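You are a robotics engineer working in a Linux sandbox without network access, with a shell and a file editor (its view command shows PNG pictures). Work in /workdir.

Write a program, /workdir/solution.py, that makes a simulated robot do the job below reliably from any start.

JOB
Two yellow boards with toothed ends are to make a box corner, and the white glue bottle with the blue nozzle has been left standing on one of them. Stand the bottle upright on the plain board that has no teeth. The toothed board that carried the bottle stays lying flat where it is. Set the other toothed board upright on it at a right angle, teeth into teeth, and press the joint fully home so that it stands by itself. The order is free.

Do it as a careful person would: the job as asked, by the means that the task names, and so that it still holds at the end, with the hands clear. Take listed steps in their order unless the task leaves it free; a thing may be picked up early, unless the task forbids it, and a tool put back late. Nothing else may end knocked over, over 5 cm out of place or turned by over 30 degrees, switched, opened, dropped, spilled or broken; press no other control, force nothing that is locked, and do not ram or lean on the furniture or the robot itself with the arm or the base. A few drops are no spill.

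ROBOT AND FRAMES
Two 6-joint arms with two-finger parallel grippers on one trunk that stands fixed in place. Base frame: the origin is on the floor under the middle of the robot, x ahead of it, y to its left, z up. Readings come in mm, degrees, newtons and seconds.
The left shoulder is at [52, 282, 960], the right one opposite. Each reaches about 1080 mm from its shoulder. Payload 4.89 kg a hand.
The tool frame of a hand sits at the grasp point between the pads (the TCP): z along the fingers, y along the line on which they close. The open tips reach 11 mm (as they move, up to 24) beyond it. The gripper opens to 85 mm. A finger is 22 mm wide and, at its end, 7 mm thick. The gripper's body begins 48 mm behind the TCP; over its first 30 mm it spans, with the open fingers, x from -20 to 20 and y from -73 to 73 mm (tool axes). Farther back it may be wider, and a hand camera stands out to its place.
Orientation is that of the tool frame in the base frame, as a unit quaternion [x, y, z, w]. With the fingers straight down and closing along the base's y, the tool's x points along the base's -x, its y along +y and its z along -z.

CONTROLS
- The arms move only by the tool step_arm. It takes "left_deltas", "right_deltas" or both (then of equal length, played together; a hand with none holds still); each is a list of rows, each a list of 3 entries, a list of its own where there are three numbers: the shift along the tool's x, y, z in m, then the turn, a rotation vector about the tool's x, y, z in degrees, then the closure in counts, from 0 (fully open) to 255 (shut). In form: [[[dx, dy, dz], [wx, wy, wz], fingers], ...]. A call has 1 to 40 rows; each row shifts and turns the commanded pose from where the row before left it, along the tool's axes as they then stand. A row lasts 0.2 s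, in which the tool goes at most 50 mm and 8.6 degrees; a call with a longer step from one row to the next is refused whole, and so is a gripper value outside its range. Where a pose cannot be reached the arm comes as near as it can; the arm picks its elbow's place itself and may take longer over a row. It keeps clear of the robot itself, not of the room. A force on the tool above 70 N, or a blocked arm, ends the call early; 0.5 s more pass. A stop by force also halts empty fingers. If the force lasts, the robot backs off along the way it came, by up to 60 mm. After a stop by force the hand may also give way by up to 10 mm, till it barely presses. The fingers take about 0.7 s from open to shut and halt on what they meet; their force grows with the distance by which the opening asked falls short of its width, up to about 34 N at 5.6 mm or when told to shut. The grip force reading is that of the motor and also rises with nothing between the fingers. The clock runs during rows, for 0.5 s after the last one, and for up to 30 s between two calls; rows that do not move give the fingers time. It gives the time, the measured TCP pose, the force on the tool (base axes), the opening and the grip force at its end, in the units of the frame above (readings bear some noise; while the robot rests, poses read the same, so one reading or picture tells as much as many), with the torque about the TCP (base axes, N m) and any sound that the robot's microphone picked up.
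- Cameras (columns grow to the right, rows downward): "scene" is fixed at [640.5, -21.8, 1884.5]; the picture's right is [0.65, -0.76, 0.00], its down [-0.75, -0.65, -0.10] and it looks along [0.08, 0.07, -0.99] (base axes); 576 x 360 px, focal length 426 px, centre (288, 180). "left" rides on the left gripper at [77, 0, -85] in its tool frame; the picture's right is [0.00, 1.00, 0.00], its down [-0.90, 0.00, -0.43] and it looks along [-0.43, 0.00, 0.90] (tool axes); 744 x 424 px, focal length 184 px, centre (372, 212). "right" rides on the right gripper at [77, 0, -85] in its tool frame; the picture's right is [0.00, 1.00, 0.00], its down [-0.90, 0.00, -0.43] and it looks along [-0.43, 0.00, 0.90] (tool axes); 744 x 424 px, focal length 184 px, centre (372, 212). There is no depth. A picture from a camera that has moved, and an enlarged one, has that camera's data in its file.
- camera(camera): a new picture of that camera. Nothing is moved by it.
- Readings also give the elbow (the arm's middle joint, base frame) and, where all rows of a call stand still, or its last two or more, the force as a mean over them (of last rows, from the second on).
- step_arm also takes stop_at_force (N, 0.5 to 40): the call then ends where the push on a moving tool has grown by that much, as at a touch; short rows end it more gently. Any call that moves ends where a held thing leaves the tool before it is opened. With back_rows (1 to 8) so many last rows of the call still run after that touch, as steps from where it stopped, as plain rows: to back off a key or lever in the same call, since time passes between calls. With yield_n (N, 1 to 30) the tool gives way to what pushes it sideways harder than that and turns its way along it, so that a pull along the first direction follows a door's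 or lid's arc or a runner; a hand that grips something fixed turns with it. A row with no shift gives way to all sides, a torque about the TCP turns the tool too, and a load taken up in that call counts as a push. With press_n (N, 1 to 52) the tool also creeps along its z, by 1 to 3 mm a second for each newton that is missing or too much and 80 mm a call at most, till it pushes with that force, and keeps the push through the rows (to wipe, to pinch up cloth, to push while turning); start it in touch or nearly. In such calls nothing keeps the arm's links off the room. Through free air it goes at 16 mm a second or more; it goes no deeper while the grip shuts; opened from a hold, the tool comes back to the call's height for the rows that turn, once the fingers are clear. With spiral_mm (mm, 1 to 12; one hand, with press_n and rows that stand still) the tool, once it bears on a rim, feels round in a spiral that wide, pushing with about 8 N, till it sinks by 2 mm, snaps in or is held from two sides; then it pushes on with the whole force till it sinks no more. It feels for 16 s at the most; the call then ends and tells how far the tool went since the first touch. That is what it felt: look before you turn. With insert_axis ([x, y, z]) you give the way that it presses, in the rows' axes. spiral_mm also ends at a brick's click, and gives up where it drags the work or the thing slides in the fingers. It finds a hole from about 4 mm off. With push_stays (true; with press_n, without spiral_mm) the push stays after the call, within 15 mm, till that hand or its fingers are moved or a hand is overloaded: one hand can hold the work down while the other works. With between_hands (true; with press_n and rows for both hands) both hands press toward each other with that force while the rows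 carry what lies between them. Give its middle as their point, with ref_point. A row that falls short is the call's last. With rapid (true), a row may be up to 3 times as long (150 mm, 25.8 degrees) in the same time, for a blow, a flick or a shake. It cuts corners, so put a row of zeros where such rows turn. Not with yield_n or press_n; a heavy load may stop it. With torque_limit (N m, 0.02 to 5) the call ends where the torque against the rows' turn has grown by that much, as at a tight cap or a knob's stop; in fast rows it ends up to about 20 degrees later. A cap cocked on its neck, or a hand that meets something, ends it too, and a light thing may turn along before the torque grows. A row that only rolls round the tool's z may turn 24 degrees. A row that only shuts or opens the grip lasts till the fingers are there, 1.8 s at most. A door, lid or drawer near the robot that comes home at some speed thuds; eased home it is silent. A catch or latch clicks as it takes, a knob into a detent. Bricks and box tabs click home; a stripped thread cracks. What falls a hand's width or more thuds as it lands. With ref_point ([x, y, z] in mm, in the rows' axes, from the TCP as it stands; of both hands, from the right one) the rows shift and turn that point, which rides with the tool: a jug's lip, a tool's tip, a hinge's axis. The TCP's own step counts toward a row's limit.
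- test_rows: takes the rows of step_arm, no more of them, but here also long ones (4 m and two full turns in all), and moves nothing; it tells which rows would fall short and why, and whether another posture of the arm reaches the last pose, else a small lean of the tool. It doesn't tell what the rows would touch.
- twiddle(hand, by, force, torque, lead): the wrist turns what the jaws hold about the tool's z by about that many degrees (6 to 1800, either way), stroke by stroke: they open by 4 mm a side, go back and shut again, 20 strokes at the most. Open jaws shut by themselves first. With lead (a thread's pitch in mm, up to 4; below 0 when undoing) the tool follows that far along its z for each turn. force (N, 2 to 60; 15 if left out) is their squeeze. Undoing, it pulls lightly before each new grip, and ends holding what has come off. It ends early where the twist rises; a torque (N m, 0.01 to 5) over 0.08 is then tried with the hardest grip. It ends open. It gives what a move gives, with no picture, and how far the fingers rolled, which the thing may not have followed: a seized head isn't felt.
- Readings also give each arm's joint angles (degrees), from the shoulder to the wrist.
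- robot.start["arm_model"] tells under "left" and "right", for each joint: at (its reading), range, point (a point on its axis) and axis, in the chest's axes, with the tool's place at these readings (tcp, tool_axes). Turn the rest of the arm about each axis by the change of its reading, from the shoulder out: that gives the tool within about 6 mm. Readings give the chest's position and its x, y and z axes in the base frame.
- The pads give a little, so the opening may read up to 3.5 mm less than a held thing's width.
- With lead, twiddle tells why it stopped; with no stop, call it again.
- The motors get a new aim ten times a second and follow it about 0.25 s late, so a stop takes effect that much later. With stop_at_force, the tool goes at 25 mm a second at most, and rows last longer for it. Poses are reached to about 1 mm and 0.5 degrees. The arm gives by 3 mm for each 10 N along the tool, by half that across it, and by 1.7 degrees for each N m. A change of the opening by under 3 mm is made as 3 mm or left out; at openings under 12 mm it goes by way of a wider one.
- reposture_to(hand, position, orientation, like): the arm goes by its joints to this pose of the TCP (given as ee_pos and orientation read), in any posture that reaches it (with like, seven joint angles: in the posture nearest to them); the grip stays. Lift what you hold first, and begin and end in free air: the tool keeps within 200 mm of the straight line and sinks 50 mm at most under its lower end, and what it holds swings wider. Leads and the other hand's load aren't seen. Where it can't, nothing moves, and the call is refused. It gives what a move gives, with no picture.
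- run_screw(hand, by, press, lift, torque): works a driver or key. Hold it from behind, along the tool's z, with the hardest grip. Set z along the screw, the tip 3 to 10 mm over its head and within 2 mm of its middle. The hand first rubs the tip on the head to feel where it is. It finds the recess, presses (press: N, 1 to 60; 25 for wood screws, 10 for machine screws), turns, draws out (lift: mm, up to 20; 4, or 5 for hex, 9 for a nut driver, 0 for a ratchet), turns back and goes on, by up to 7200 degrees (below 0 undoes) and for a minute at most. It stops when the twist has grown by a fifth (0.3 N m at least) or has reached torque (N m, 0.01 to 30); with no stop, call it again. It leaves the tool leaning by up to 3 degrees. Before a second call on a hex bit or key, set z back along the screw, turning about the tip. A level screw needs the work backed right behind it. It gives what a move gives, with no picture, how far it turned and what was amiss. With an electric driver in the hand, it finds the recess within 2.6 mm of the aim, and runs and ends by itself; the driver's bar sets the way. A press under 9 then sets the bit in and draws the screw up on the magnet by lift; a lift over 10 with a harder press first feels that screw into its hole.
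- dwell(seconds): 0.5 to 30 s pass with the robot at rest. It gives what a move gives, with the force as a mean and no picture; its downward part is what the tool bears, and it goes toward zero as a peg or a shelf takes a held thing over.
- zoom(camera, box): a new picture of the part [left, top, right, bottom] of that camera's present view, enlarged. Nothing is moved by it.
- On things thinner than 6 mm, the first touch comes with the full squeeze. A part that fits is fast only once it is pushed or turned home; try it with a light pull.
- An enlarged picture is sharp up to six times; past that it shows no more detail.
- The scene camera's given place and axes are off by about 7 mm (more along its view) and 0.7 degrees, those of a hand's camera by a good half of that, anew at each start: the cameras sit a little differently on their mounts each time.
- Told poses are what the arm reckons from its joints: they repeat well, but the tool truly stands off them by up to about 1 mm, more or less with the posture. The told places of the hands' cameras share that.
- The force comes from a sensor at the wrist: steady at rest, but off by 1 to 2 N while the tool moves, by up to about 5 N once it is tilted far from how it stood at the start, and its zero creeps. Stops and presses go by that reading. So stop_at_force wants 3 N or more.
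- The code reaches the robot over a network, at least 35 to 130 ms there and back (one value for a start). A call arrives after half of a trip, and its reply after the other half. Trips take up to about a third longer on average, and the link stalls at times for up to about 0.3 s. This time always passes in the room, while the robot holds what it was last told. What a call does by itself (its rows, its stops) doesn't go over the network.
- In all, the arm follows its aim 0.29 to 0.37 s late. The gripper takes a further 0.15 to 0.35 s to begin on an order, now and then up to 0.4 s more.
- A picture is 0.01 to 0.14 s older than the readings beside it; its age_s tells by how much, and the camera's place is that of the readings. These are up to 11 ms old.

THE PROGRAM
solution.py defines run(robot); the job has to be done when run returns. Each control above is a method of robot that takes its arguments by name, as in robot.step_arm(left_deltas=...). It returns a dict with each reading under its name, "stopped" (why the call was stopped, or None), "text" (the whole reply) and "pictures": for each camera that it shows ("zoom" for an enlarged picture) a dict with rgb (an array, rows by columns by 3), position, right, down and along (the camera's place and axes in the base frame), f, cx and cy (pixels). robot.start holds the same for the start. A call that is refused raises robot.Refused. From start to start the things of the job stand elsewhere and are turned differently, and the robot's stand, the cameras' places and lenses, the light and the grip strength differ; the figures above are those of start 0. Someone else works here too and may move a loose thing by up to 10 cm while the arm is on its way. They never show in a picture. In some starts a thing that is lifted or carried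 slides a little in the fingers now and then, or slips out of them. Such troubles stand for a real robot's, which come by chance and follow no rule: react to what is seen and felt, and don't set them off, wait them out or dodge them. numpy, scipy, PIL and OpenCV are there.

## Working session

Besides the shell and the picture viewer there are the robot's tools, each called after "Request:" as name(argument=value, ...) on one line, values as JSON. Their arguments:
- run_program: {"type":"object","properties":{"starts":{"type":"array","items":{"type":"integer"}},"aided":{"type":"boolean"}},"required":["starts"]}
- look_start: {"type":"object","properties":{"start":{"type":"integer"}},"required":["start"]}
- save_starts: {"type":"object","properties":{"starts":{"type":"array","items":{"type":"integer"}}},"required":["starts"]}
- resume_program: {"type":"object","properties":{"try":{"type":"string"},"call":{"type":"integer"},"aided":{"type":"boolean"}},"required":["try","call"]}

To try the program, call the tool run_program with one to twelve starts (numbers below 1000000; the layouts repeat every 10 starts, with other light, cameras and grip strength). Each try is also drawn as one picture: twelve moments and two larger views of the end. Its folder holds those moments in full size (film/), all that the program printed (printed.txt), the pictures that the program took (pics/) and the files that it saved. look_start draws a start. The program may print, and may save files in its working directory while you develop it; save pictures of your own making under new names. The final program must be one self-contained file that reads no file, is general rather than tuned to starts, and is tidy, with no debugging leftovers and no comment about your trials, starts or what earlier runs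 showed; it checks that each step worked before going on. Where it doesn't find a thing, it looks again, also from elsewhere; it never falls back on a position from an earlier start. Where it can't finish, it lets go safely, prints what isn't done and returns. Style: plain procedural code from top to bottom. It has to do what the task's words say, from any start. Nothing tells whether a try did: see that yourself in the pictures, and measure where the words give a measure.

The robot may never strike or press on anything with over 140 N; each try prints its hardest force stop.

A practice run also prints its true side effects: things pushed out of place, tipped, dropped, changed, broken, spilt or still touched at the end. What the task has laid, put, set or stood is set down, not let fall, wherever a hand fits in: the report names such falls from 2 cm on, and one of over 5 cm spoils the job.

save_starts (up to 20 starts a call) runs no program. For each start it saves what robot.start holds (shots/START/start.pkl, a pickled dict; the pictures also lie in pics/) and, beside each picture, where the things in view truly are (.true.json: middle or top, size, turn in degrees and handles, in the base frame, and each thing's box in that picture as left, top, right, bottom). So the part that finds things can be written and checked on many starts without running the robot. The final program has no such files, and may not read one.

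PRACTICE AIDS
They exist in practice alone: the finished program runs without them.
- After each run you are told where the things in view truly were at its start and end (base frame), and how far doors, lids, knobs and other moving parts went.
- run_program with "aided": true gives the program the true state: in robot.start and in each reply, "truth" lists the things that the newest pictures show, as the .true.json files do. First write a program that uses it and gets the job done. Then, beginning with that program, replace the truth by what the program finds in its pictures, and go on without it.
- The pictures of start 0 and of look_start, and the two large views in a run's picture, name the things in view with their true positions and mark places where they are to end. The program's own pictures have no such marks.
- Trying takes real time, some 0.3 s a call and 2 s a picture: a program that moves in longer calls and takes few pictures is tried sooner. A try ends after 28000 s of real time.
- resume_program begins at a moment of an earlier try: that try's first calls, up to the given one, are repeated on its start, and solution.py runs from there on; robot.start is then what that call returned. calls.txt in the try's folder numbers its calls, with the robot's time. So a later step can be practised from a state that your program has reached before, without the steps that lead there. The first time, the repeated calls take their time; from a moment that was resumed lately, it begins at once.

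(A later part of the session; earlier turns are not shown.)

```bash
cd /workdir && ls && wc -l src/* && cat dev/build.py && cat src/a_head.py src/b_edges.py src/c_search.py
```

```text
dev
m.png
m0.png
m1.png
pics
runs
shots
solution.py
src
src_v1
src_v2
start0
   99 src/a_head.py
  163 src/b_edges.py
   71 src/c_search.py
   79 src/d_learn.py
   83 src/e_bottle.py
  110 src/f_arms.py
  138 src/g_find.py
  120 src/h_carry.py
  321 src/i_join.py
   30 src/j_run.py
 1214 total
import glob, sys, re
final = 'final' in sys.argv
text = ''.join(open(f).read() for f in sorted(glob.glob('/workdir/src/*.py')))
if final:
    text = ''.join(l for l in text.splitlines(True) if not l.rstrip().endswith('#dev'))
for extra in sys.argv[1:]:
    if extra.endswith('.py'): text += open(extra).read()
open('/workdir/solution.py', 'w').write(text)
compile(text, 'solution.py', 'exec'); print(len(text.splitlines()), 'lines')
"""Stand the glue bottle on the plain board and join the two toothed boards into a box corner.

The left hand moves the bottle and then watches the joint; the right hand stands the loose
board up and presses it in. Lengths are in mm and angles in degrees, in the base frame.
A pose is a pair (position, 3 x 3 matrix whose columns are the axes).
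"""
import cv2
import numpy as np
from scipy.optimize import least_squares
from scipy.spatial.transform import Rotation

# The boards. A toothed board's frame sits in the middle of its row of teeth:
# x along the row (a tooth lies at the +x edge), y toward the tips, z across the thickness.
WIDTH, LENGTH, THICK = 165.1, 205.0, 19.05
TEETH, PITCH, DEPTH, PLAY = 13, 12.7, 19.05, 0.06
BACK = DEPTH / 2 - LENGTH

X, Y, UP = np.eye(3)


# ---------------------------------------------------------------- geometry

def unit(v):
    return np.asarray(v, float) / np.linalg.norm(v)


def turn(degrees):
    """The rotation matrix of a rotation vector."""
    return Rotation.from_rotvec(np.radians(degrees)).as_matrix()


def turn_of(R):
    """The rotation vector of a rotation matrix."""
    return np.degrees(Rotation.from_matrix(R).as_rotvec())


def heading(azimuth):
    return turn(azimuth * UP) @ X


def azimuth_of(v):
    return np.degrees(np.arctan2(v[1], v[0]))


def level(v):
    return np.asarray(v, float) * [1, 1, 0]


def frame(z, x):
    """Axes with the given z, and with x as near to the given one as can be."""
    z = unit(z)
    x = unit(x - z * (x @ z))
    return np.column_stack([x, np.cross(z, x), z])


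def lattice(axes, spans, step):
    """Shifts on a regular grid along the given axes, up to the span either way."""
    lines = [step * np.arange(-(span // step), span // step + 1) for span in spans]
    return np.stack([g.ravel() for g in np.meshgrid(*lines)], 1) @ np.array(axes, float)


def swung(pose, axis, angles, pivot=None):
    """A pose turned by each of the angles about an axis, through its own origin or through the pivot."""
    p, R = pose
    pivot = p if pivot is None else pivot
    return [(pivot + turn(angle * axis) @ (p - pivot), turn(angle * axis) @ R) for angle in angles]


def board_shape(outline, blocks):
    """A board's edges (from a to b) and the solid blocks (low to high) that may hide them."""
    corners = np.array(outline, float)
    following = np.roll(corners, -1, axis=0)
    half = np.full(len(corners), THICK / 2)
    x0, x1, y0, y1 = np.array(blocks, float).T
    z = np.full(len(x0), THICK / 2)
    return {'a': np.vstack([np.c_[corners, half], np.c_[corners, -half], np.c_[corners, half]]),
            'b': np.vstack([np.c_[following, half], np.c_[following, -half], np.c_[corners, -half]]),
            'low': np.c_[x0, y0, -z], 'high': np.c_[x1, y1, z]}


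def toothed_shape():
    root, tip, side = -DEPTH / 2, DEPTH / 2, WIDTH / 2
    outline = [(-side, root), (-side, BACK), (side, BACK)]
    blocks = [(-side, side, BACK, root)]
    for k in range(TEETH):
        x1 = side - k * PITCH - PLAY
        x0 = x1 - PITCH / 2 + 2 * PLAY
        outline += [(x1, root), (x1, tip), (x0, tip), (x0, root)]
        blocks.append((x0, x1, root - 1, tip))
    return board_shape(outline, blocks)


def plain_shape():
    x, y = WIDTH / 2, LENGTH / 2
    return board_shape([(-x, -y), (x, -y), (x, y), (-x, y)], [(-x, x, -y, y)])


TOOTHED, PLAIN = toothed_shape(), plain_shape()


# ---------------------------------------------------------------- pictures and edges

def project(pic, points):
    d = np.asarray(points, float) - pic['position']
    depth = np.maximum(d @ pic['along'], 1e-3)
    return np.stack([pic['cx'] + pic['f'] * (d @ pic['right']) / depth,
                     pic['cy'] + pic['f'] * (d @ pic['down']) / depth], -1)


def ray(pic, uv):
    u, v = (np.asarray(uv) - [pic['cx'], pic['cy']]) / pic['f']
    return unit(pic['along'] + u * pic['right'] + v * pic['down'])


def in_sight(pic, uv):
    """Which pixels lie in the picture and clear of the hand's own fingers."""
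    rows, columns = pic['rgb'].shape[:2]
    inside = (uv > 4).all(-1) & (uv[..., 0] < columns - 4) & (uv[..., 1] < rows - 4)
    if pic['camera'] == 'scene':
        return inside
    u, v = (uv[..., 0] - pic['cx']) / pic['f'], (uv[..., 1] - pic['cy']) / pic['f']
    return inside & ((v < 0.12) | (np.abs(u) > 0.48 + v))


def sample(image, uv):
    """The image's values at any array of pixel places."""
    places = (uv.reshape(-1, 2) - 0.5).astype(np.float32)
    count = len(places)
    places = np.vstack([places, np.zeros((-count % 1024, 2), np.float32)]).reshape(-1, 1024, 2)
    values = cv2.remap(image, places, None, cv2.INTER_LINEAR, borderMode=cv2.BORDER_REPLICATE)
    return values.reshape(-1, *image.shape[2:])[:count].reshape(*uv.shape[:-1], *image.shape[2:])


def smooth(pic):
    if 'smooth' not in pic:
        pic['smooth'] = cv2.GaussianBlur(pic['rgb'].astype(np.float32), (0, 0), 0.8)
    return pic['smooth']


def edge_field(image, faint=0.02):
    """Cosine and sine of twice the gradient's direction, fading out where the edge is faint."""
    logs = np.log(image + 20)
    gx, gy = (cv2.Sobel(logs, cv2.CV_32F, dx, 1 - dx) / 8 for dx in (1, 0))
    xx, xy, yy = (gx * gx).sum(2), (gx * gy).sum(2), (gy * gy).sum(2)
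    return np.dstack([xx - yy, 2 * xy]) / (xx + yy + faint ** 2)[..., None]


def hidden(eye, points, shape, pose):
    """Which points the board hides from the eye."""
    p, R = pose
    origin, way = (eye - p) @ R, (points - eye) @ R
    way = np.where(np.abs(way) < 1e-9, 1e-9, way)[:, None]
    t0, t1 = (shape['low'] + 0.03 - origin) / way, (shape['high'] - 0.03 - origin) / way
    near, far = np.minimum(t0, t1).max(2), np.maximum(t0, t1).min(2)
    return ((near < far) & (near < 1) & (far > 0)).any(1)


def seen_edges(pic, shape, pose, step, boards):
    """Points on the edges in view: place and direction on the board, edge number, pixel, pixels per mm."""
    p, R = pose
    span = shape['b'] - shape['a']
    length = np.linalg.norm(span, axis=1)
    count = np.maximum(1, length // step).astype(int)
    edge = np.repeat(np.arange(len(span)), count)
    part = np.concatenate([(np.arange(n) + 0.5) / n - 0.5 for n in count])
    way = span[edge] / length[edge, None]
    local = shape['a'][edge] + span[edge] / 2 + (part * (length[edge] - 2))[:, None] * way
    points = local @ R.T + p
    uv = project(pic, points)
    seen = in_sight(pic, uv) & ((points - pic['position']) @ pic['along'] > 15)
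    for board in boards:
        seen[seen] = ~hidden(pic['position'], points[seen], *board)
    tangent = (project(pic, points + 0.1 * way @ R.T) - uv) * 10
    return local[seen], way[seen], edge[seen], uv[seen], tangent[seen]


def lone_edges(pic, shape, pose, others, step=3.0):
    """Those edge points in view that have no parallel edge within three pixels."""
    boards = [(shape, pose), *others]
    sets = [seen_edges(pic, *board, step, boards) for board in boards]
    local, _, edge, uv, tangent = sets[0]
    lone = np.ones(len(uv), bool)
    for k, (_, _, edge2, uv2, tangent2) in enumerate(sets):
        scale = np.linalg.norm(tangent2, axis=1) + 1e-9
        way = tangent2 / scale[:, None]
        normal = way[:, ::-1] * [-1, 1]
        along = np.abs(uv @ way.T - (uv2 * way).sum(1))
        across = np.abs(uv @ normal.T - (uv2 * normal).sum(1))
        parallel = np.abs(tangent @ way.T) > 0.8 * np.linalg.norm(tangent, axis=1)[:, None]
        foreign = (edge[:, None] != edge2) | (k > 0)
        lone &= ~((along < 0.8 * step * scale) & (across < 3) & parallel & foreign).any(1)
    return local[lone], uv[lone], tangent[lone]


def nearest_edges(pic, uv, tangent, reach):
    """Across each point: the normal, the pixel of the most likely edge in reach, and its weight."""
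    tangent = tangent / (np.linalg.norm(tangent, axis=1, keepdims=True) + 1e-12)
    normal = tangent[:, ::-1] * [-1, 1]
    steps = np.arange(-reach - 1.5, reach + 1.51, 0.5)
    strip = (uv[:, None, None] + steps[:, None, None] * normal[:, None, None]
             + np.array([-1.5, 0, 1.5])[:, None] * tangent[:, None, None])
    profile = sample(smooth(pic), strip).mean(2)
    slope = np.linalg.norm(profile[:, 4:] - profile[:, :-4], axis=2)
    steps, inner = steps[3:-3], slope[:, 1:-1]
    peak = (inner >= slope[:, :-2]) & (inner > slope[:, 2:])
    merit = peak * np.sqrt(inner) * np.exp(-0.5 * (steps / (0.7 * reach)) ** 2)
    best, each = merit.argmax(1), np.arange(len(uv))
    before, top, after = (slope[each, best + k] for k in range(3))
    offset = steps[best] + 0.25 * (before - after) / np.minimum(before - 2 * top + after, -1e-6)
    weight = np.clip((top - 4) / 16, 0, 1) * peak.any(1)
    return normal, uv + np.clip(offset, -reach, reach)[:, None] * normal, weight


def slide_board(pic, shape, poses, shifts, blur=1.0, others=()):
    """Among all the poses with all the shifts, the one for whose edges the picture gives most evidence."""
    if 'field' not in pic:
        pic['field'] = edge_field(smooth(pic))
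    pixels = blur * pic['f'] / np.linalg.norm(poses[0][0] - pic['position'])
    field = cv2.GaussianBlur(pic['field'], (0, 0), max(0.6, pixels))
    field[[0, -1]] = field[:, [0, -1]] = 0
    best = (-np.inf, poses[0])
    for p, R in poses:
        local, _, _, _, tangent = seen_edges(pic, shape, (p, R), 6.0, [(shape, (p, R)), *others])
        if len(local) < 10:
            continue
        angle = 2 * np.arctan2(tangent[:, 0], -tangent[:, 1])
        found = sample(field, project(pic, local @ R.T + p + shifts[:, None]))
        evidence = (found[..., 0] * np.cos(angle) + found[..., 1] * np.sin(angle) - 0.15).sum(1)
        if evidence.max() > best[0]:
            best = (evidence.max(), (p + shifts[evidence.argmax()], R))
    return best[1]


def fit_board(pic, shape, pose, doubt, reaches=(2, 1.5, 1, 0.5, 0.3), others=()):
    """Pull a board's edges onto those of the picture.

    doubt holds how far the pose may be off (three shifts, three turns).
    Gives the pose, the share of edge points that agree, and the pose's covariance.
    """
    p, R = pose
    prior = np.diag(1 / np.square(doubt, dtype=float))
    for reach in reaches:
        local, uv, tangent = lone_edges(pic, shape, (p, R), others)
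        if len(local) < 30:
            return pose, 0.0, np.linalg.inv(prior)
        reach = max(1.5, reach * pic['f'] / np.linalg.norm(p - pic['position']))
        normal, found, weight = nearest_edges(pic, uv, tangent, reach)
        for k in range(5):
            points = local @ R.T + p
            uv = project(pic, points)
            miss = ((found - uv) * normal).sum(1)
            depth = (points - pic['position']) @ pic['along']
            outward = ((uv - [pic['cx'], pic['cy']]) * normal).sum(1)
            rate = (pic['f'] * normal @ [pic['right'], pic['down']] - np.outer(outward, pic['along'])) / depth[:, None]
            rate = np.c_[rate, np.radians(np.cross(points - p, rate))]
            trust = weight / (1 + (miss / max(0.5, 0.6 * reach * 0.75 ** k)) ** 2) ** 2 / 4
            information = prior + rate.T @ (rate * trust[:, None])
            drift = np.r_[p - pose[0], turn_of(R @ pose[1].T)]
            step = np.linalg.solve(information, rate.T @ (trust * miss) - prior @ drift)
            p, R = p + step[:3], turn(step[3:]) @ R
    return (p, R), np.mean((np.abs(miss) < 0.8) & (weight > 0.15)), np.linalg.inv(information)


# ---------------------------------------------------------------- searching the bench

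CELL = 2.0
SEARCH_X, SEARCH_Y = np.arange(400, 1150, CELL), np.arange(-650, 800, CELL)


def from_above(pic, height):
    """The picture laid out on a level plane (rows along y, columns along x), and where it is seen."""
    x, y = np.meshgrid(SEARCH_X, SEARCH_Y)
    uv = project(pic, np.dstack([x, y, np.full(x.shape, height)]))
    image = sample(pic['rgb'].astype(np.float32), uv)
    return image, cv2.erode(in_sight(pic, uv).astype(np.float32), np.ones((7, 7)))


def stencil_axes(azimuth, radius):
    """Distances along and across a direction, for each cell of a square stencil."""
    x, y = np.meshgrid(*[CELL * np.arange(-(radius // CELL), radius // CELL + 1)] * 2)
    c, s, _ = heading(azimuth)
    return c * x + s * y, c * y - s * x


def spread(image, stencil):
    return cv2.filter2D(image, -1, stencil.astype(np.float32), borderType=cv2.BORDER_CONSTANT)


def peaks(scores, azimuths, height, count, apart):
    """The best places in a stack of score maps, as (score, position, azimuth); apart: along and across."""
    best, which = scores.max(0), scores.argmax(0)
    found = []
    for _ in range(count):
        row, column = np.unravel_index(best.argmax(), best.shape)
        azimuth = float(azimuths[which[row, column]])
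        found.append((best[row, column], np.array([SEARCH_X[column], SEARCH_Y[row], height]), azimuth))
        cv2.ellipse(best, (int(column), int(row)), [int(a / CELL) for a in apart], azimuth, 0, 360, -1.0, -1)
    return found


def rows_of_teeth(pic, top):
    """Places where the picture has stripes of the teeth's pitch and extent."""
    image, seen = from_above(pic, top)
    grey = np.log(image.mean(2) + 20)
    ripple = (grey - cv2.GaussianBlur(grey, (0, 0), PITCH / CELL / 2.5)) * seen
    azimuths, scores = np.arange(0, 180, 6), []
    for azimuth in azimuths:
        along, across = stencil_axes(azimuth, 86)
        window = (np.abs(along) < WIDTH / 2) & (np.abs(across) < DEPTH / 2)
        window = window / window.sum()
        phase = 2 * np.pi * along / PITCH
        wave = np.hypot(spread(ripple, window * np.cos(phase)), spread(ripple, window * np.sin(phase)))
        scores.append(wave / np.sqrt(np.abs(spread(ripple ** 2, window)) + 0.04 ** 2))
    return peaks(np.array(scores), azimuths, top - THICK / 2, 3, (190, 28))


def plain_outlines(pic, top):
    """Places where the picture has the four sides of a board's top."""
    image, seen = from_above(pic, top)
    field = edge_field(cv2.GaussianBlur(image, (0, 0), 0.7), 0.012)
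    field = cv2.GaussianBlur(field * seen[..., None], (0, 0), 1.2)
    azimuths, scores = np.arange(0, 180, 3), []
    for azimuth in azimuths:
        score = 1.0
        for normal, distance, length in ((azimuth, WIDTH / 2, LENGTH), (azimuth + 90, LENGTH / 2, WIDTH)):
            across, along = stencil_axes(normal, length / 2)
            line = (np.abs(across) < CELL) & (np.abs(along) < length / 2)
            side = np.maximum(spread(field @ heading(2 * normal)[:2].astype(np.float32), line / line.sum()), 0) + 0.03
            cells = np.round(heading(normal)[1::-1] * distance / CELL).astype(int)
            score = score * np.roll(side, cells, (0, 1)) * np.roll(side, -cells, (0, 1))
        scores.append(score ** 0.25)
    return peaks(np.array(scores), azimuths, top - THICK / 2, 7, (50, 50))
```

```bash
cd /workdir && cat src/d_learn.py src/e_bottle.py src/f_arms.py
```

```text
# ---------------------------------------------------------------- the cameras' mounts and the boards' poses

# One Kalman filter holds, six numbers each, the errors of the cameras on their mounts
# and the poses of both toothed boards. Seeing a board from several sides sorts these apart.
MOUNT_DOUBT = {'left': [4, 4, 7] + [0.45] * 3, 'right': [4, 4, 7] + [0.45] * 3, 'scene': [8, 8, 15] + [0.8] * 3}
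SLOT = {name: slice(6 * k, 6 * k + 6) for k, name in enumerate([*MOUNT_DOUBT, 'flat', 'loose'])}
KNOWN = {}


def forget_everything():
    KNOWN.clear()
    KNOWN['covariance'] = np.zeros((6 * len(SLOT), 6 * len(SLOT)))
    for camera, doubt in MOUNT_DOUBT.items():
        KNOWN[camera] = np.zeros(6)
        KNOWN['covariance'][SLOT[camera], SLOT[camera]] = np.diag(np.square(doubt))


def corrected(pic):
    """Give the picture its camera's place and axes as they are now known."""
    position, axes = pic.setdefault('told', (pic['position'], np.column_stack([pic['right'], pic['down'], pic['along']])))
    error = KNOWN[pic['camera']]
    pic['position'] = position + axes @ error[:3]
    pic['right'], pic['down'], pic['along'] = (axes @ turn(error[3:])).T
    return pic


def lay_anew(name, pose):
    """Take a board as lying level somewhere near this pose, whatever was known of it."""
    p, R = pose
    KNOWN[name] = (p, frame(UP * np.sign(R[2, 2]), R[:, 0]))
    covariance = KNOWN['covariance']
    covariance[SLOT[name]] = covariance[:, SLOT[name]] = 0
    covariance[SLOT[name], SLOT[name]] = np.diag(np.square([40, 40, 40, 0.08, 0.08, 10]))


def learn(name, pic, pose, scatter):
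    """Work one sighting of a lying board into the filter."""
    axes = np.column_stack([pic['right'], pic['down'], pic['along']])
    rate = np.zeros((6, 6 * len(SLOT)))
    rate[:, SLOT[name]] = np.eye(6)
    lever = np.radians(np.cross(pose[0] - pic['position'], axes.T).T)
    rate[:, SLOT[pic['camera']]] = np.block([[-axes, lever], [np.zeros((3, 3)), -axes]])
    covariance = KNOWN['covariance']
    for _ in range(2):
        surprise = np.r_[pose[0] - KNOWN[name][0], turn_of(pose[1] @ KNOWN[name][1].T)]
        expected = rate @ covariance @ rate.T + scatter + np.diag(np.square([0.7] * 3 + [0.15] * 3))
        if surprise @ np.linalg.solve(expected, surprise) < 40:
            break
        lay_anew(name, pose)
    else:
        return
    gain = covariance @ rate.T @ np.linalg.inv(expected)
    change = gain @ surprise
    covariance -= gain @ expected @ gain.T
    for key, slot in SLOT.items():
        if key in MOUNT_DOUBT:
            KNOWN[key] = KNOWN[key] + change[slot]
        elif key in KNOWN:
            KNOWN[key] = (KNOWN[key][0] + change[slot][:3], turn(change[slot][3:]) @ KNOWN[key][1])


def match_lying(pic, guess, span=16, swing=1.5):
    """The fit of a lying toothed board near a guess: pose, share of agreeing edges, covariance."""
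    poses = swung(guess, UP, np.arange(-swing, swing + 0.1, 1.5))
    pose = slide_board(pic, TOOTHED, poses, lattice([X, Y], [span, span], 2), 1.3)
    pose = slide_board(pic, TOOTHED, swung(pose, UP, (-0.8, 0, 0.8)), lattice([X, Y, UP], [9, 9, 12], 1.5))
    return fit_board(pic, TOOTHED, pose, [10, 10, 10, 1.5, 1.5, 3], (2.5, 2, 1.5, 1, 0.5))


def turned_over(pose):
    """A toothed board in the same outline with its other face up, teeth and gaps changing places."""
    return pose[0], pose[1] * [-1, 1, -1]


def toothed_guesses(position, azimuth):
    """The four ways a toothed board can lie with its teeth in this row."""
    poses = [(position, frame(UP, way * heading(azimuth))) for way in (1, -1)]
    return poses + [turned_over(pose) for pose in poses]

# ---------------------------------------------------------------- seeing the bottle

# Its blue cap and nozzle as rings (height over the foot, radius), its body as ovals (height, two half axes).
BLUE_PARTS = [[(133, 13.3), (149, 14.2), (152.4, 7.1)], [(152.4, 7.1), (175, 3.2)]]
BODY = [(3, 32, 20), (95, 33, 21), (112, 27, 19), (130, 13, 13)]
CAP_HEIGHT = 148
INSET = 1.2  # pixels by which a patch's outline lies inside the thing's true edge
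CIRCLE = np.array([heading(a) for a in range(0, 360, 10)])


def blue_patches(pic):
    """The outlines of the blue patches of a picture."""
    red, green, blue = np.moveaxis(smooth(pic), 2, 0)
    mask = ((blue - red) / (blue + red + 30) > 0.1) & (green < 0.92 * blue)
    outlines = cv2.findContours(mask.astype(np.uint8), cv2.RETR_EXTERNAL, cv2.CHAIN_APPROX_NONE)[0]
    return [outline[:, 0] + 0.5 for outline in outlines if len(outline) >= 14]


def blue_gaps(pic, outline, foot):
    """How many pixels each point of an outline lies outside the silhouette of the cap and nozzle."""
    normals = np.vstack([CIRCLE, CIRCLE @ turn(5 * UP)])[:, :2].T
    parts = [project(pic, foot + np.vstack([r * CIRCLE + h * UP for h, r in part])) for part in BLUE_PARTS]
    return np.minimum(*[(outline @ normals - (rings @ normals).max(0)).max(1) for rings in parts]) + INSET


def foot_by_size(pic, outline):
    """A rough foot of the bottle, from the direction and the width of its cap."""
    width = min(cv2.minAreaRect(outline.astype(np.float32))[1]) + 2 * INSET
    way = ray(pic, outline.mean(0))
    return pic['position'] + way * pic['f'] * 28.4 / width / (way @ pic['along']) - CAP_HEIGHT * UP


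def fit_blue(views, foot, doubt):
    """The foot, near a guess, that explains blue outlines given as (picture, outline); and the misfit.

    The misfit is 1 where the outlines are as far off as can be put up with.
    A part of an outline may stray, since the cap's shaded side hardly looks blue.
    """
    views = [(pic, outline[outline[:, 1] > 2]) for pic, outline in views]

    def misses(place):
        gaps = [blue_gaps(pic, outline, place) for pic, outline in views]
        return np.concatenate([*[np.arcsinh(gap) * np.sqrt(min(1, 25 / len(gap))) for gap in gaps], (place - foot) / doubt])

    fits = [least_squares(misses, start, max_nfev=40) for start in (foot, foot_by_size(*views[-1]))]
    place = min(fits, key=lambda fit: fit.cost).x
    pixels = [pic['f'] / np.linalg.norm(place + CAP_HEIGHT * UP - pic['position']) for pic, _ in views]
    return place, max(np.percentile(np.abs(blue_gaps(pic, outline, place)), 65) / (1 + 1.5 * scale)
                      for (pic, outline), scale in zip(views, pixels))


def spot_bottle(pic, floor):
    """The foot of the bottle, if the picture shows it upright at about this height; and its view."""
    best = (1, None, None)
    for outline in blue_patches(pic):
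        way = ray(pic, outline.mean(0))
        reach = (floor + CAP_HEIGHT - pic['position'][2]) / min(way[2], -1e-3)
        foot = pic['position'] + reach * way - CAP_HEIGHT * UP
        on_bench = SEARCH_X[0] < foot[0] < SEARCH_X[-1] and SEARCH_Y[0] < foot[1] < SEARCH_Y[-1]
        if on_bench and np.linalg.norm(foot_by_size(pic, outline) - foot) < 0.4 * reach:
            foot, misfit = fit_blue([(pic, outline)], foot, [50, 50, 1])
            if misfit < best[0]:
                best = (misfit, foot, (pic, outline))
    return best[1:]


def bottle_azimuth(pics, foot):
    """The direction of the bottle's long side, from its body's outline."""
    oval = np.sign(CIRCLE) * np.abs(CIRCLE) ** 0.7
    body = np.vstack([oval * [a, b, 0] + h * UP for h, a, b in BODY])
    azimuths = np.arange(0, 180, 5)
    scores = np.zeros(len(azimuths))
    for pic in pics:
        field = cv2.GaussianBlur(edge_field(smooth(pic), 0.05), (0, 0), 1.5)
        for k, azimuth in enumerate(azimuths):
            hull = cv2.convexHull(project(pic, foot + body @ turn(azimuth * UP).T).astype(np.float32))[:, 0]
            side = np.roll(hull, -1, axis=0) - hull
            angle, length = 2 * np.arctan2(side[:, 0], -side[:, 1]), np.linalg.norm(side, axis=1)
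            found = sample(field, hull + np.linspace(0.1, 0.9, 5)[:, None, None] * side).mean(0)
            scores[k] += np.average(found[:, 0] * np.cos(angle) + found[:, 1] * np.sin(angle), weights=length)
    return float(azimuths[scores.argmax()])


# ---------------------------------------------------------------- arms and cameras

OPEN, WIDE, AJAR, SHUT = 0, 105, 150, 255
NOW = {}


def note(*words):  #dev
    with open('log.txt', 'a') as log:  #dev
        print('%6.1f' % NOW['time_s'], *[np.round(w, 2).tolist() if isinstance(w, (np.ndarray, float)) else w for w in words], file=log)  #dev
#dev
#dev
def take_in(reply):
    """Keep a reply's readings, and follow by ear whether the joint has snapped home."""
    NOW.update(reply)
    for line in reply['text'].splitlines():
        if line.startswith('heard:'):
            note(line)  #dev
            for word in line.replace(',', ' ').split():
                NOW['snapped'] = {'snap': True, 'pop': False}.get(word, NOW['snapped'])
    return reply


def begin(robot):
    NOW.clear()
    NOW.update(snapped=False, grip={'left': OPEN, 'right': OPEN}, lens={})
    take_in(robot.start)
    forget_everything()
    for hand in ('left', 'right'):
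        pic, (p, R) = robot.start['pictures'][hand], tool(hand)
        NOW['lens'][hand] = {**{key: pic[key] @ R for key in ('right', 'down', 'along')},
                             'position': (pic['position'] - p) @ R}


def tool(hand):
    return np.array(NOW[hand + '_ee_pos'], float), Rotation.from_quat(NOW[hand + '_orientation']).as_matrix()


def opening(hand):
    return NOW[hand + '_gripper_width']


def move(robot, hand, *poses, grip=None, pace=35, swing=7, rest=1, **options):
    """Take the tool through the poses, at most pace mm and swing degrees a row. True if it arrived."""
    if grip is not None:
        NOW['grip'][hand] = grip
    grip = NOW['grip'][hand]
    p, R = tool(hand)
    rows = []
    for goal, axes in poses:
        twist = turn_of(R.T @ axes)
        count = int(max(1, np.ceil(np.linalg.norm(goal - p) / pace), np.ceil(np.linalg.norm(twist) / swing)))
        for k in range(count):
            shift = (goal - p) @ R @ turn(twist * k / count) / count / 1000
            rows.append([shift.tolist(), (twist / count).tolist(), grip])
        p, R = goal, axes
    rows += [[[0, 0, 0], [0, 0, 0], grip]] * rest
    for first in range(0, len(rows), 40):
        if take_in(robot.step_arm(**{hand + '_deltas': rows[first:first + 40]}, **options))['stopped']:
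            break
    reached, axes = tool(hand)
    note('move', hand, reached, 'off', reached - p, turn_of(axes @ R.T), 'F', NOW[hand + '_ft_force'], 'w', opening(hand), (NOW['stopped'] or '')[:110])  #dev
    return not NOW['stopped'] and np.linalg.norm(reached - p) < 6 and np.linalg.norm(turn_of(axes @ R.T)) < 3


def nudge(robot, hand, shift, **options):
    p, R = tool(hand)
    return move(robot, hand, (p + shift, R), **options)


def fingers(robot, hand, grip):
    move(robot, hand, grip=grip)


def carried(pose, before, after):
    """Where a held thing is once the tool has gone from one pose to another."""
    Q = after[1] @ before[1].T
    return after[0] + Q @ (pose[0] - before[0]), Q @ pose[1]


def leaning(azimuth, tilt, camera_side):
    """Tool axes: fingers tilted from straight down toward an azimuth, the camera ahead (1) or behind (-1)."""
    ahead, tilt = heading(azimuth), np.radians(tilt)
    return frame(np.sin(tilt) * ahead - np.cos(tilt) * UP, camera_side * (np.cos(tilt) * ahead + np.sin(tilt) * UP))


def look(robot, camera):
    return corrected({**take_in(robot.camera(camera=camera))['pictures'][camera], 'camera': camera})


def look_closer(robot, camera, points):
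    """An enlarged picture of the part of a camera's view that holds these points."""
    wide = {**robot.start['pictures'][camera], 'camera': camera}
    if camera != 'scene':
        p, R = tool(camera)
        wide.update({key: R @ value for key, value in NOW['lens'][camera].items()})
        wide['position'] += p
    corrected(wide)
    uv, size = project(wide, points), np.array(wide['rgb'].shape[1::-1])
    low = np.clip(uv.min(0) - 3, 0, size - 40)
    high = np.clip(uv.max(0) + 3, low + 40, size)
    reply = take_in(robot.zoom(camera=camera, box=[int(value) for value in (*low, *high)]))
    return corrected({**reply['pictures']['zoom'], 'camera': camera})


def corners(pose, low, high):
    """The corners of a box given in a pose's own axes."""
    return pose[0] + np.array([(x, y, z) for x in (low[0], high[0]) for y in (low[1], high[1])
                               for z in (low[2], high[2])]) @ pose[1].T
```

```bash
cd /workdir && cat src/g_find.py src/h_carry.py
```

```text
# ---------------------------------------------------------------- finding the things

# Poses from which each hand overlooks the bench: its usual one, then others to look again from.
OUTLOOKS = {
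    'left': [(np.array(p, float), leaning(azimuth, tilt, -1)) for p, azimuth, tilt in
             [((600, 220, 1230), 0, 22), ((680, 370, 1200), 0, 12), ((560, 130, 1240), -15, 28)]],
    'right': [(np.array(p, float), leaning(azimuth, tilt, -1)) for p, azimuth, tilt in
              [((620, -250, 1200), 0, 25), ((700, -340, 1200), 0, 15), ((560, -200, 1230), 15, 28)]]}
WORK_HEIGHTS = (890, 870, 910, 850, 930)


def board_top():
    """The height of a lying board's upper face."""
    return KNOWN['flat'][0][2] + THICK / 2


def middle(pose):
    """A toothed board's pose, moved from its teeth to its middle."""
    return pose[0] + pose[1][:, 1] * (BACK + LENGTH / 2), pose[1]


def inside(pose, point):
    """How far a point lies inside the outline of a lying board with this middle (below 0: outside)."""
    room = [WIDTH / 2, LENGTH / 2] - np.abs((point - pose[0]) @ pose[1])[:2]
    return room.min() if room.max() > 0 else -np.linalg.norm(room)


def look_at_board(robot, camera, poses, margin):
    boxes = [corners(pose, [-WIDTH / 2 - margin, BACK - margin, -THICK], [WIDTH / 2 + margin, DEPTH + margin, THICK])
             for pose in poses]
    return look_closer(robot, camera, np.vstack(boxes))


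def sight(robot, camera, name):
    """Measure a lying toothed board again where it was last seen. True if it is there."""
    span = 30 if camera == 'scene' else 16
    pic = look_at_board(robot, camera, [KNOWN[name]], span - 4)
    kept, other = (match_lying(pic, guess, span) for guess in (KNOWN[name], turned_over(KNOWN[name])))
    pose, share, scatter = other if other[1] > kept[1] + 0.04 else kept
    if share > 0.55:
        learn(name, pic, pose, scatter)
    note('sight', camera, name, share, other[1], pose[0], 'est', KNOWN[name][0], azimuth_of(KNOWN[name][1][:, 1]), pose[1][2, 2], 'mount', KNOWN[camera])  #dev
    return share > 0.55


def search(robot, name, wide, top, is_it):
    """Search a hand camera's picture for the lying toothed board that passes the test. True if it is found."""
    for score, position, azimuth in rows_of_teeth(wide, top):
        guesses = [guess for guess in toothed_guesses(position, azimuth) if is_it(guess)]
        if score < 0.25 or not guesses:
            continue
        pic = look_at_board(robot, wide['camera'], guesses, 15)
        pose, share, scatter = max((match_lying(pic, guess, 20, 4.5) for guess in guesses), key=lambda fit: fit[1])
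        note('search', wide['camera'], name, float(score), position, share, pose[0], azimuth_of(pose[1][:, 1]), pose[1][2, 2])  #dev
        if share > 0.6 and abs(pose[1][2, 2]) > 0.99:
            lay_anew(name, pose)
            learn(name, pic, pose, scatter)
            return True
    return False


def find_carrier(robot):
    """Find the toothed board on which the bottle stands; it is the one that stays flat."""
    for outlook in OUTLOOKS['left']:
        move(robot, 'left', outlook)
        wide = look(robot, 'left')
        for top in WORK_HEIGHTS:
            foot, _ = spot_bottle(wide, top)
            note('first spot', foot)  #dev
            if foot is not None and search(robot, 'flat', wide, top, lambda pose: inside(middle(pose), foot) > -45):
                return True
    return False


def find_loose(robot):
    """Find the other toothed board, lying anywhere on the bench."""
    for outlook in OUTLOOKS['right']:
        move(robot, 'right', outlook)
        if 'loose' in KNOWN and sight(robot, 'right', 'loose'):
            return True
        flat = KNOWN['flat'][0]
        if search(robot, 'loose', look(robot, 'right'), board_top(), lambda pose: np.linalg.norm(pose[0] - flat) > 25):
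            return True
    return False


def match_plain(robot, camera, guess):
    """The plain board's pose near a guess, and the share of its edges that agree."""
    height = (board_top() - THICK / 2) * UP
    guess, reach = (level(guess[0]) + height, guess[1]), np.array([WIDTH / 2 + 25, LENGTH / 2 + 25, THICK])
    pic = look_closer(robot, camera, corners(guess, -reach, reach))
    pose = slide_board(pic, PLAIN, swung(guess, UP, range(-4, 5)), lattice([X, Y], [20, 20], 2), 1.3)
    pose, share, _ = fit_board(pic, PLAIN, pose, [8, 8, 5, 0.5, 0.5, 2], (3, 2, 1.5, 1))
    note('plain', camera, guess[0], '->', pose[0], azimuth_of(pose[1][:, 1]), share)  #dev
    return (level(pose[0]) + height, frame(UP, pose[1][:, 0])), share


def plain_guesses(robot, cameras, last):
    """Where each camera should look for the plain board: where it was, then at outlines off the toothed boards."""
    if last is not None:
        yield from ((camera, last) for camera in cameras)
    toothed = [middle(KNOWN[name]) for name in ('flat', 'loose') if name in KNOWN]
    for camera in cameras:
        outlines = [(position, turn(azimuth * UP)) for _, position, azimuth in plain_outlines(look(robot, camera), board_top())
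                    if all(inside(board, position) < -50 for board in toothed)]
        yield from ((camera, outline) for outline in outlines[:2])


def see_plain(robot, cameras, last):
    """The plain board as the best of these cameras sees it now, or None. last: where it was, if known."""
    best, best_share = None, 0.6
    for camera, guess in plain_guesses(robot, cameras, last):
        pose, share = match_plain(robot, camera, guess)
        if share > best_share:
            best, best_share = pose, share
        if share > 0.75:
            break
    return best


def see_bottle(robot):
    """The foot of the standing bottle and the left camera's view of it, or None twice."""
    floor = board_top() - THICK / 4
    foot, _ = spot_bottle(look(robot, 'left'), floor)
    if foot is None:
        return None, None
    return spot_bottle(look_closer(robot, 'left', corners((foot, np.eye(3)), [-45, -45, -15], [45, 45, 195])), floor)


def see_bottle_near(robot, foot, doubt):
    """The bottle's foot from a close look at where it should be, or None."""
    pic = look(robot, 'left')
    fits = [fit_blue([(pic, outline)], foot, doubt) for outline in blue_patches(pic)
            if np.linalg.norm(foot_by_size(pic, outline) - foot) < 90]
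    foot, misfit = min(fits, key=lambda fit: fit[1], default=(None, np.inf))
    note('bottle', foot, float(misfit))  #dev
    return foot if misfit < 1 else None


# ---------------------------------------------------------------- moving the bottle

LEFT_SHOULDER = np.array([52, 282, 960.0])
GRIP_HEIGHT, SHORT_OF_MIDDLE, CLEARANCE = 72, 6, 12


def handy_azimuth(point):
    """Where the left hand best points when it lies low near this point."""
    return azimuth_of(point - LEFT_SHOULDER) - 72


def bottle_grip(foot, azimuth, back=0):
    """The tool's pose around the bottle's body, or so far back from it."""
    R = leaning(azimuth, 70, 1)
    return foot + GRIP_HEIGHT * UP - SHORT_OF_MIDDLE * heading(azimuth) - back * R[:, 2], R


def side_to_take(views, foot):
    """The handiest azimuth from which the fingers close squarely on the bottle."""
    long_side = bottle_azimuth([pic for pic, _ in views], foot)
    return long_side + 90 * round((handy_azimuth(foot) - long_side) / 90)


def set_down(robot, hand):
    """If the fingers are shut on something, lower it until it touches down."""
    if NOW['grip'][hand] == SHUT and opening(hand) > 10:
        nudge(robot, hand, -48 * UP, pace=3, stop_at_force=4)


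def take_bottle(robot, foot, first):
    """Measure the bottle from a second side, come in on it step by step and grip it. True if it is held."""
    azimuth = side_to_take([first], foot)
    move(robot, 'left', (foot - 120 * heading(azimuth) + 290 * UP, leaning(azimuth, 30, 1)), grip=OPEN)
    sight(robot, 'left', 'flat')
    foot, second = see_bottle(robot)
    if foot is None:
        return False
    views = [(corrected(pic), outline) for pic, outline in (first, second)]
    foot, misfit = fit_blue(views, foot, [30, 30, 30])
    note('two views', foot, float(misfit))  #dev
    if misfit > 1:
        return False
    azimuth, on_bench = side_to_take(views, foot), foot[2] < board_top() - THICK / 2
    far, R = bottle_grip(foot, azimuth, 170)
    move(robot, 'left', (far + 130 * UP, R), (far + 30 * UP, R))
    sight(robot, 'left', 'flat')
    foot = level(foot) + (board_top() - THICK * on_bench) * UP
    for back, leeway in ((None, 30), (75, 20), (0, 9)):
        if back is not None and not move(robot, 'left', bottle_grip(foot, azimuth, back), pace=20):
            return False
        seen = see_bottle_near(robot, foot, [30, 30, 1])
        if seen is None or np.linalg.norm(seen - foot) > leeway:
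            return False
        foot = seen
    fingers(robot, 'left', SHUT)
    return 30 < opening('left') < 75


def firm_ground(foot, plain):
    """Whether the bottle would keep standing if it were set down here, and not tip over a board's edge."""
    room = max(inside(board, foot) for board in (plain, middle(KNOWN['flat'])))
    return room > 16 or room < -36 or foot[2] < board_top() - 14


def carry_bottle(robot, plain):
    """Carry the gripped bottle low to the middle of the plain board, or until it has slid in the fingers."""
    slid, checked = np.zeros(3), False
    for _ in range(40):
        p, R = tool('left')
        azimuth = azimuth_of(R[:, 2])
        seat = p + SHORT_OF_MIDDLE * heading(azimuth) - GRIP_HEIGHT * UP
        foot = see_bottle_near(robot, seat + slid, [20, 20, 20])
        if foot is None or opening('left') < 12:
            return
        slid, way, rise = foot - seat, level(plain[0] - foot), board_top() + CLEARANCE - foot[2]
        distance = np.linalg.norm(way)
        if np.linalg.norm(slid) > 18 and firm_ground(foot, plain):
            return
        if distance < 10:
            seen = None if checked else see_plain(robot, ['right'], plain)
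            if seen is None or np.linalg.norm(seen[0] - plain[0]) < 25:
                return
            plain, checked = seen, True
        elif rise > 4:
            nudge(robot, 'left', rise * UP, pace=12)
        else:
            part = 1 / np.ceil(distance / 35)
            Q = turn(part * np.clip(handy_azimuth(plain[0]) - azimuth, -distance / 4, distance / 4) * UP)
            move(robot, 'left', (foot + part * way + Q @ (p - foot) + rise * UP, Q @ R), pace=12)


def leave_bottle(robot):
    """Set the bottle down, open the left hand and draw it back and up."""
    set_down(robot, 'left')
    fingers(robot, 'left', OPEN)
    p, R = tool('left')
    if p[2] < board_top() + 250:
        back = p - 110 * R[:, 2]
        move(robot, 'left', (back, R), (level(back) + (board_top() + 330) * UP, R), pace=30)


def move_bottle(robot, plain):
    """See to it that the bottle stands well inside the plain board. Gives that board's pose, or None."""
    blind = 0
    for _ in range(12):
        move(robot, 'left', OUTLOOKS['left'][blind % 3])
        plain = see_plain(robot, ['left', 'scene'], plain)
        foot, view = see_bottle(robot)
        note('survey', None if plain is None else plain[0], foot)  #dev
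        if plain is None or foot is None:
            blind += 1
        elif inside(plain, foot) > 45:
            return plain
        else:
            if take_bottle(robot, foot, view):
                carry_bottle(robot, plain)
            leave_bottle(robot)
    return None
```

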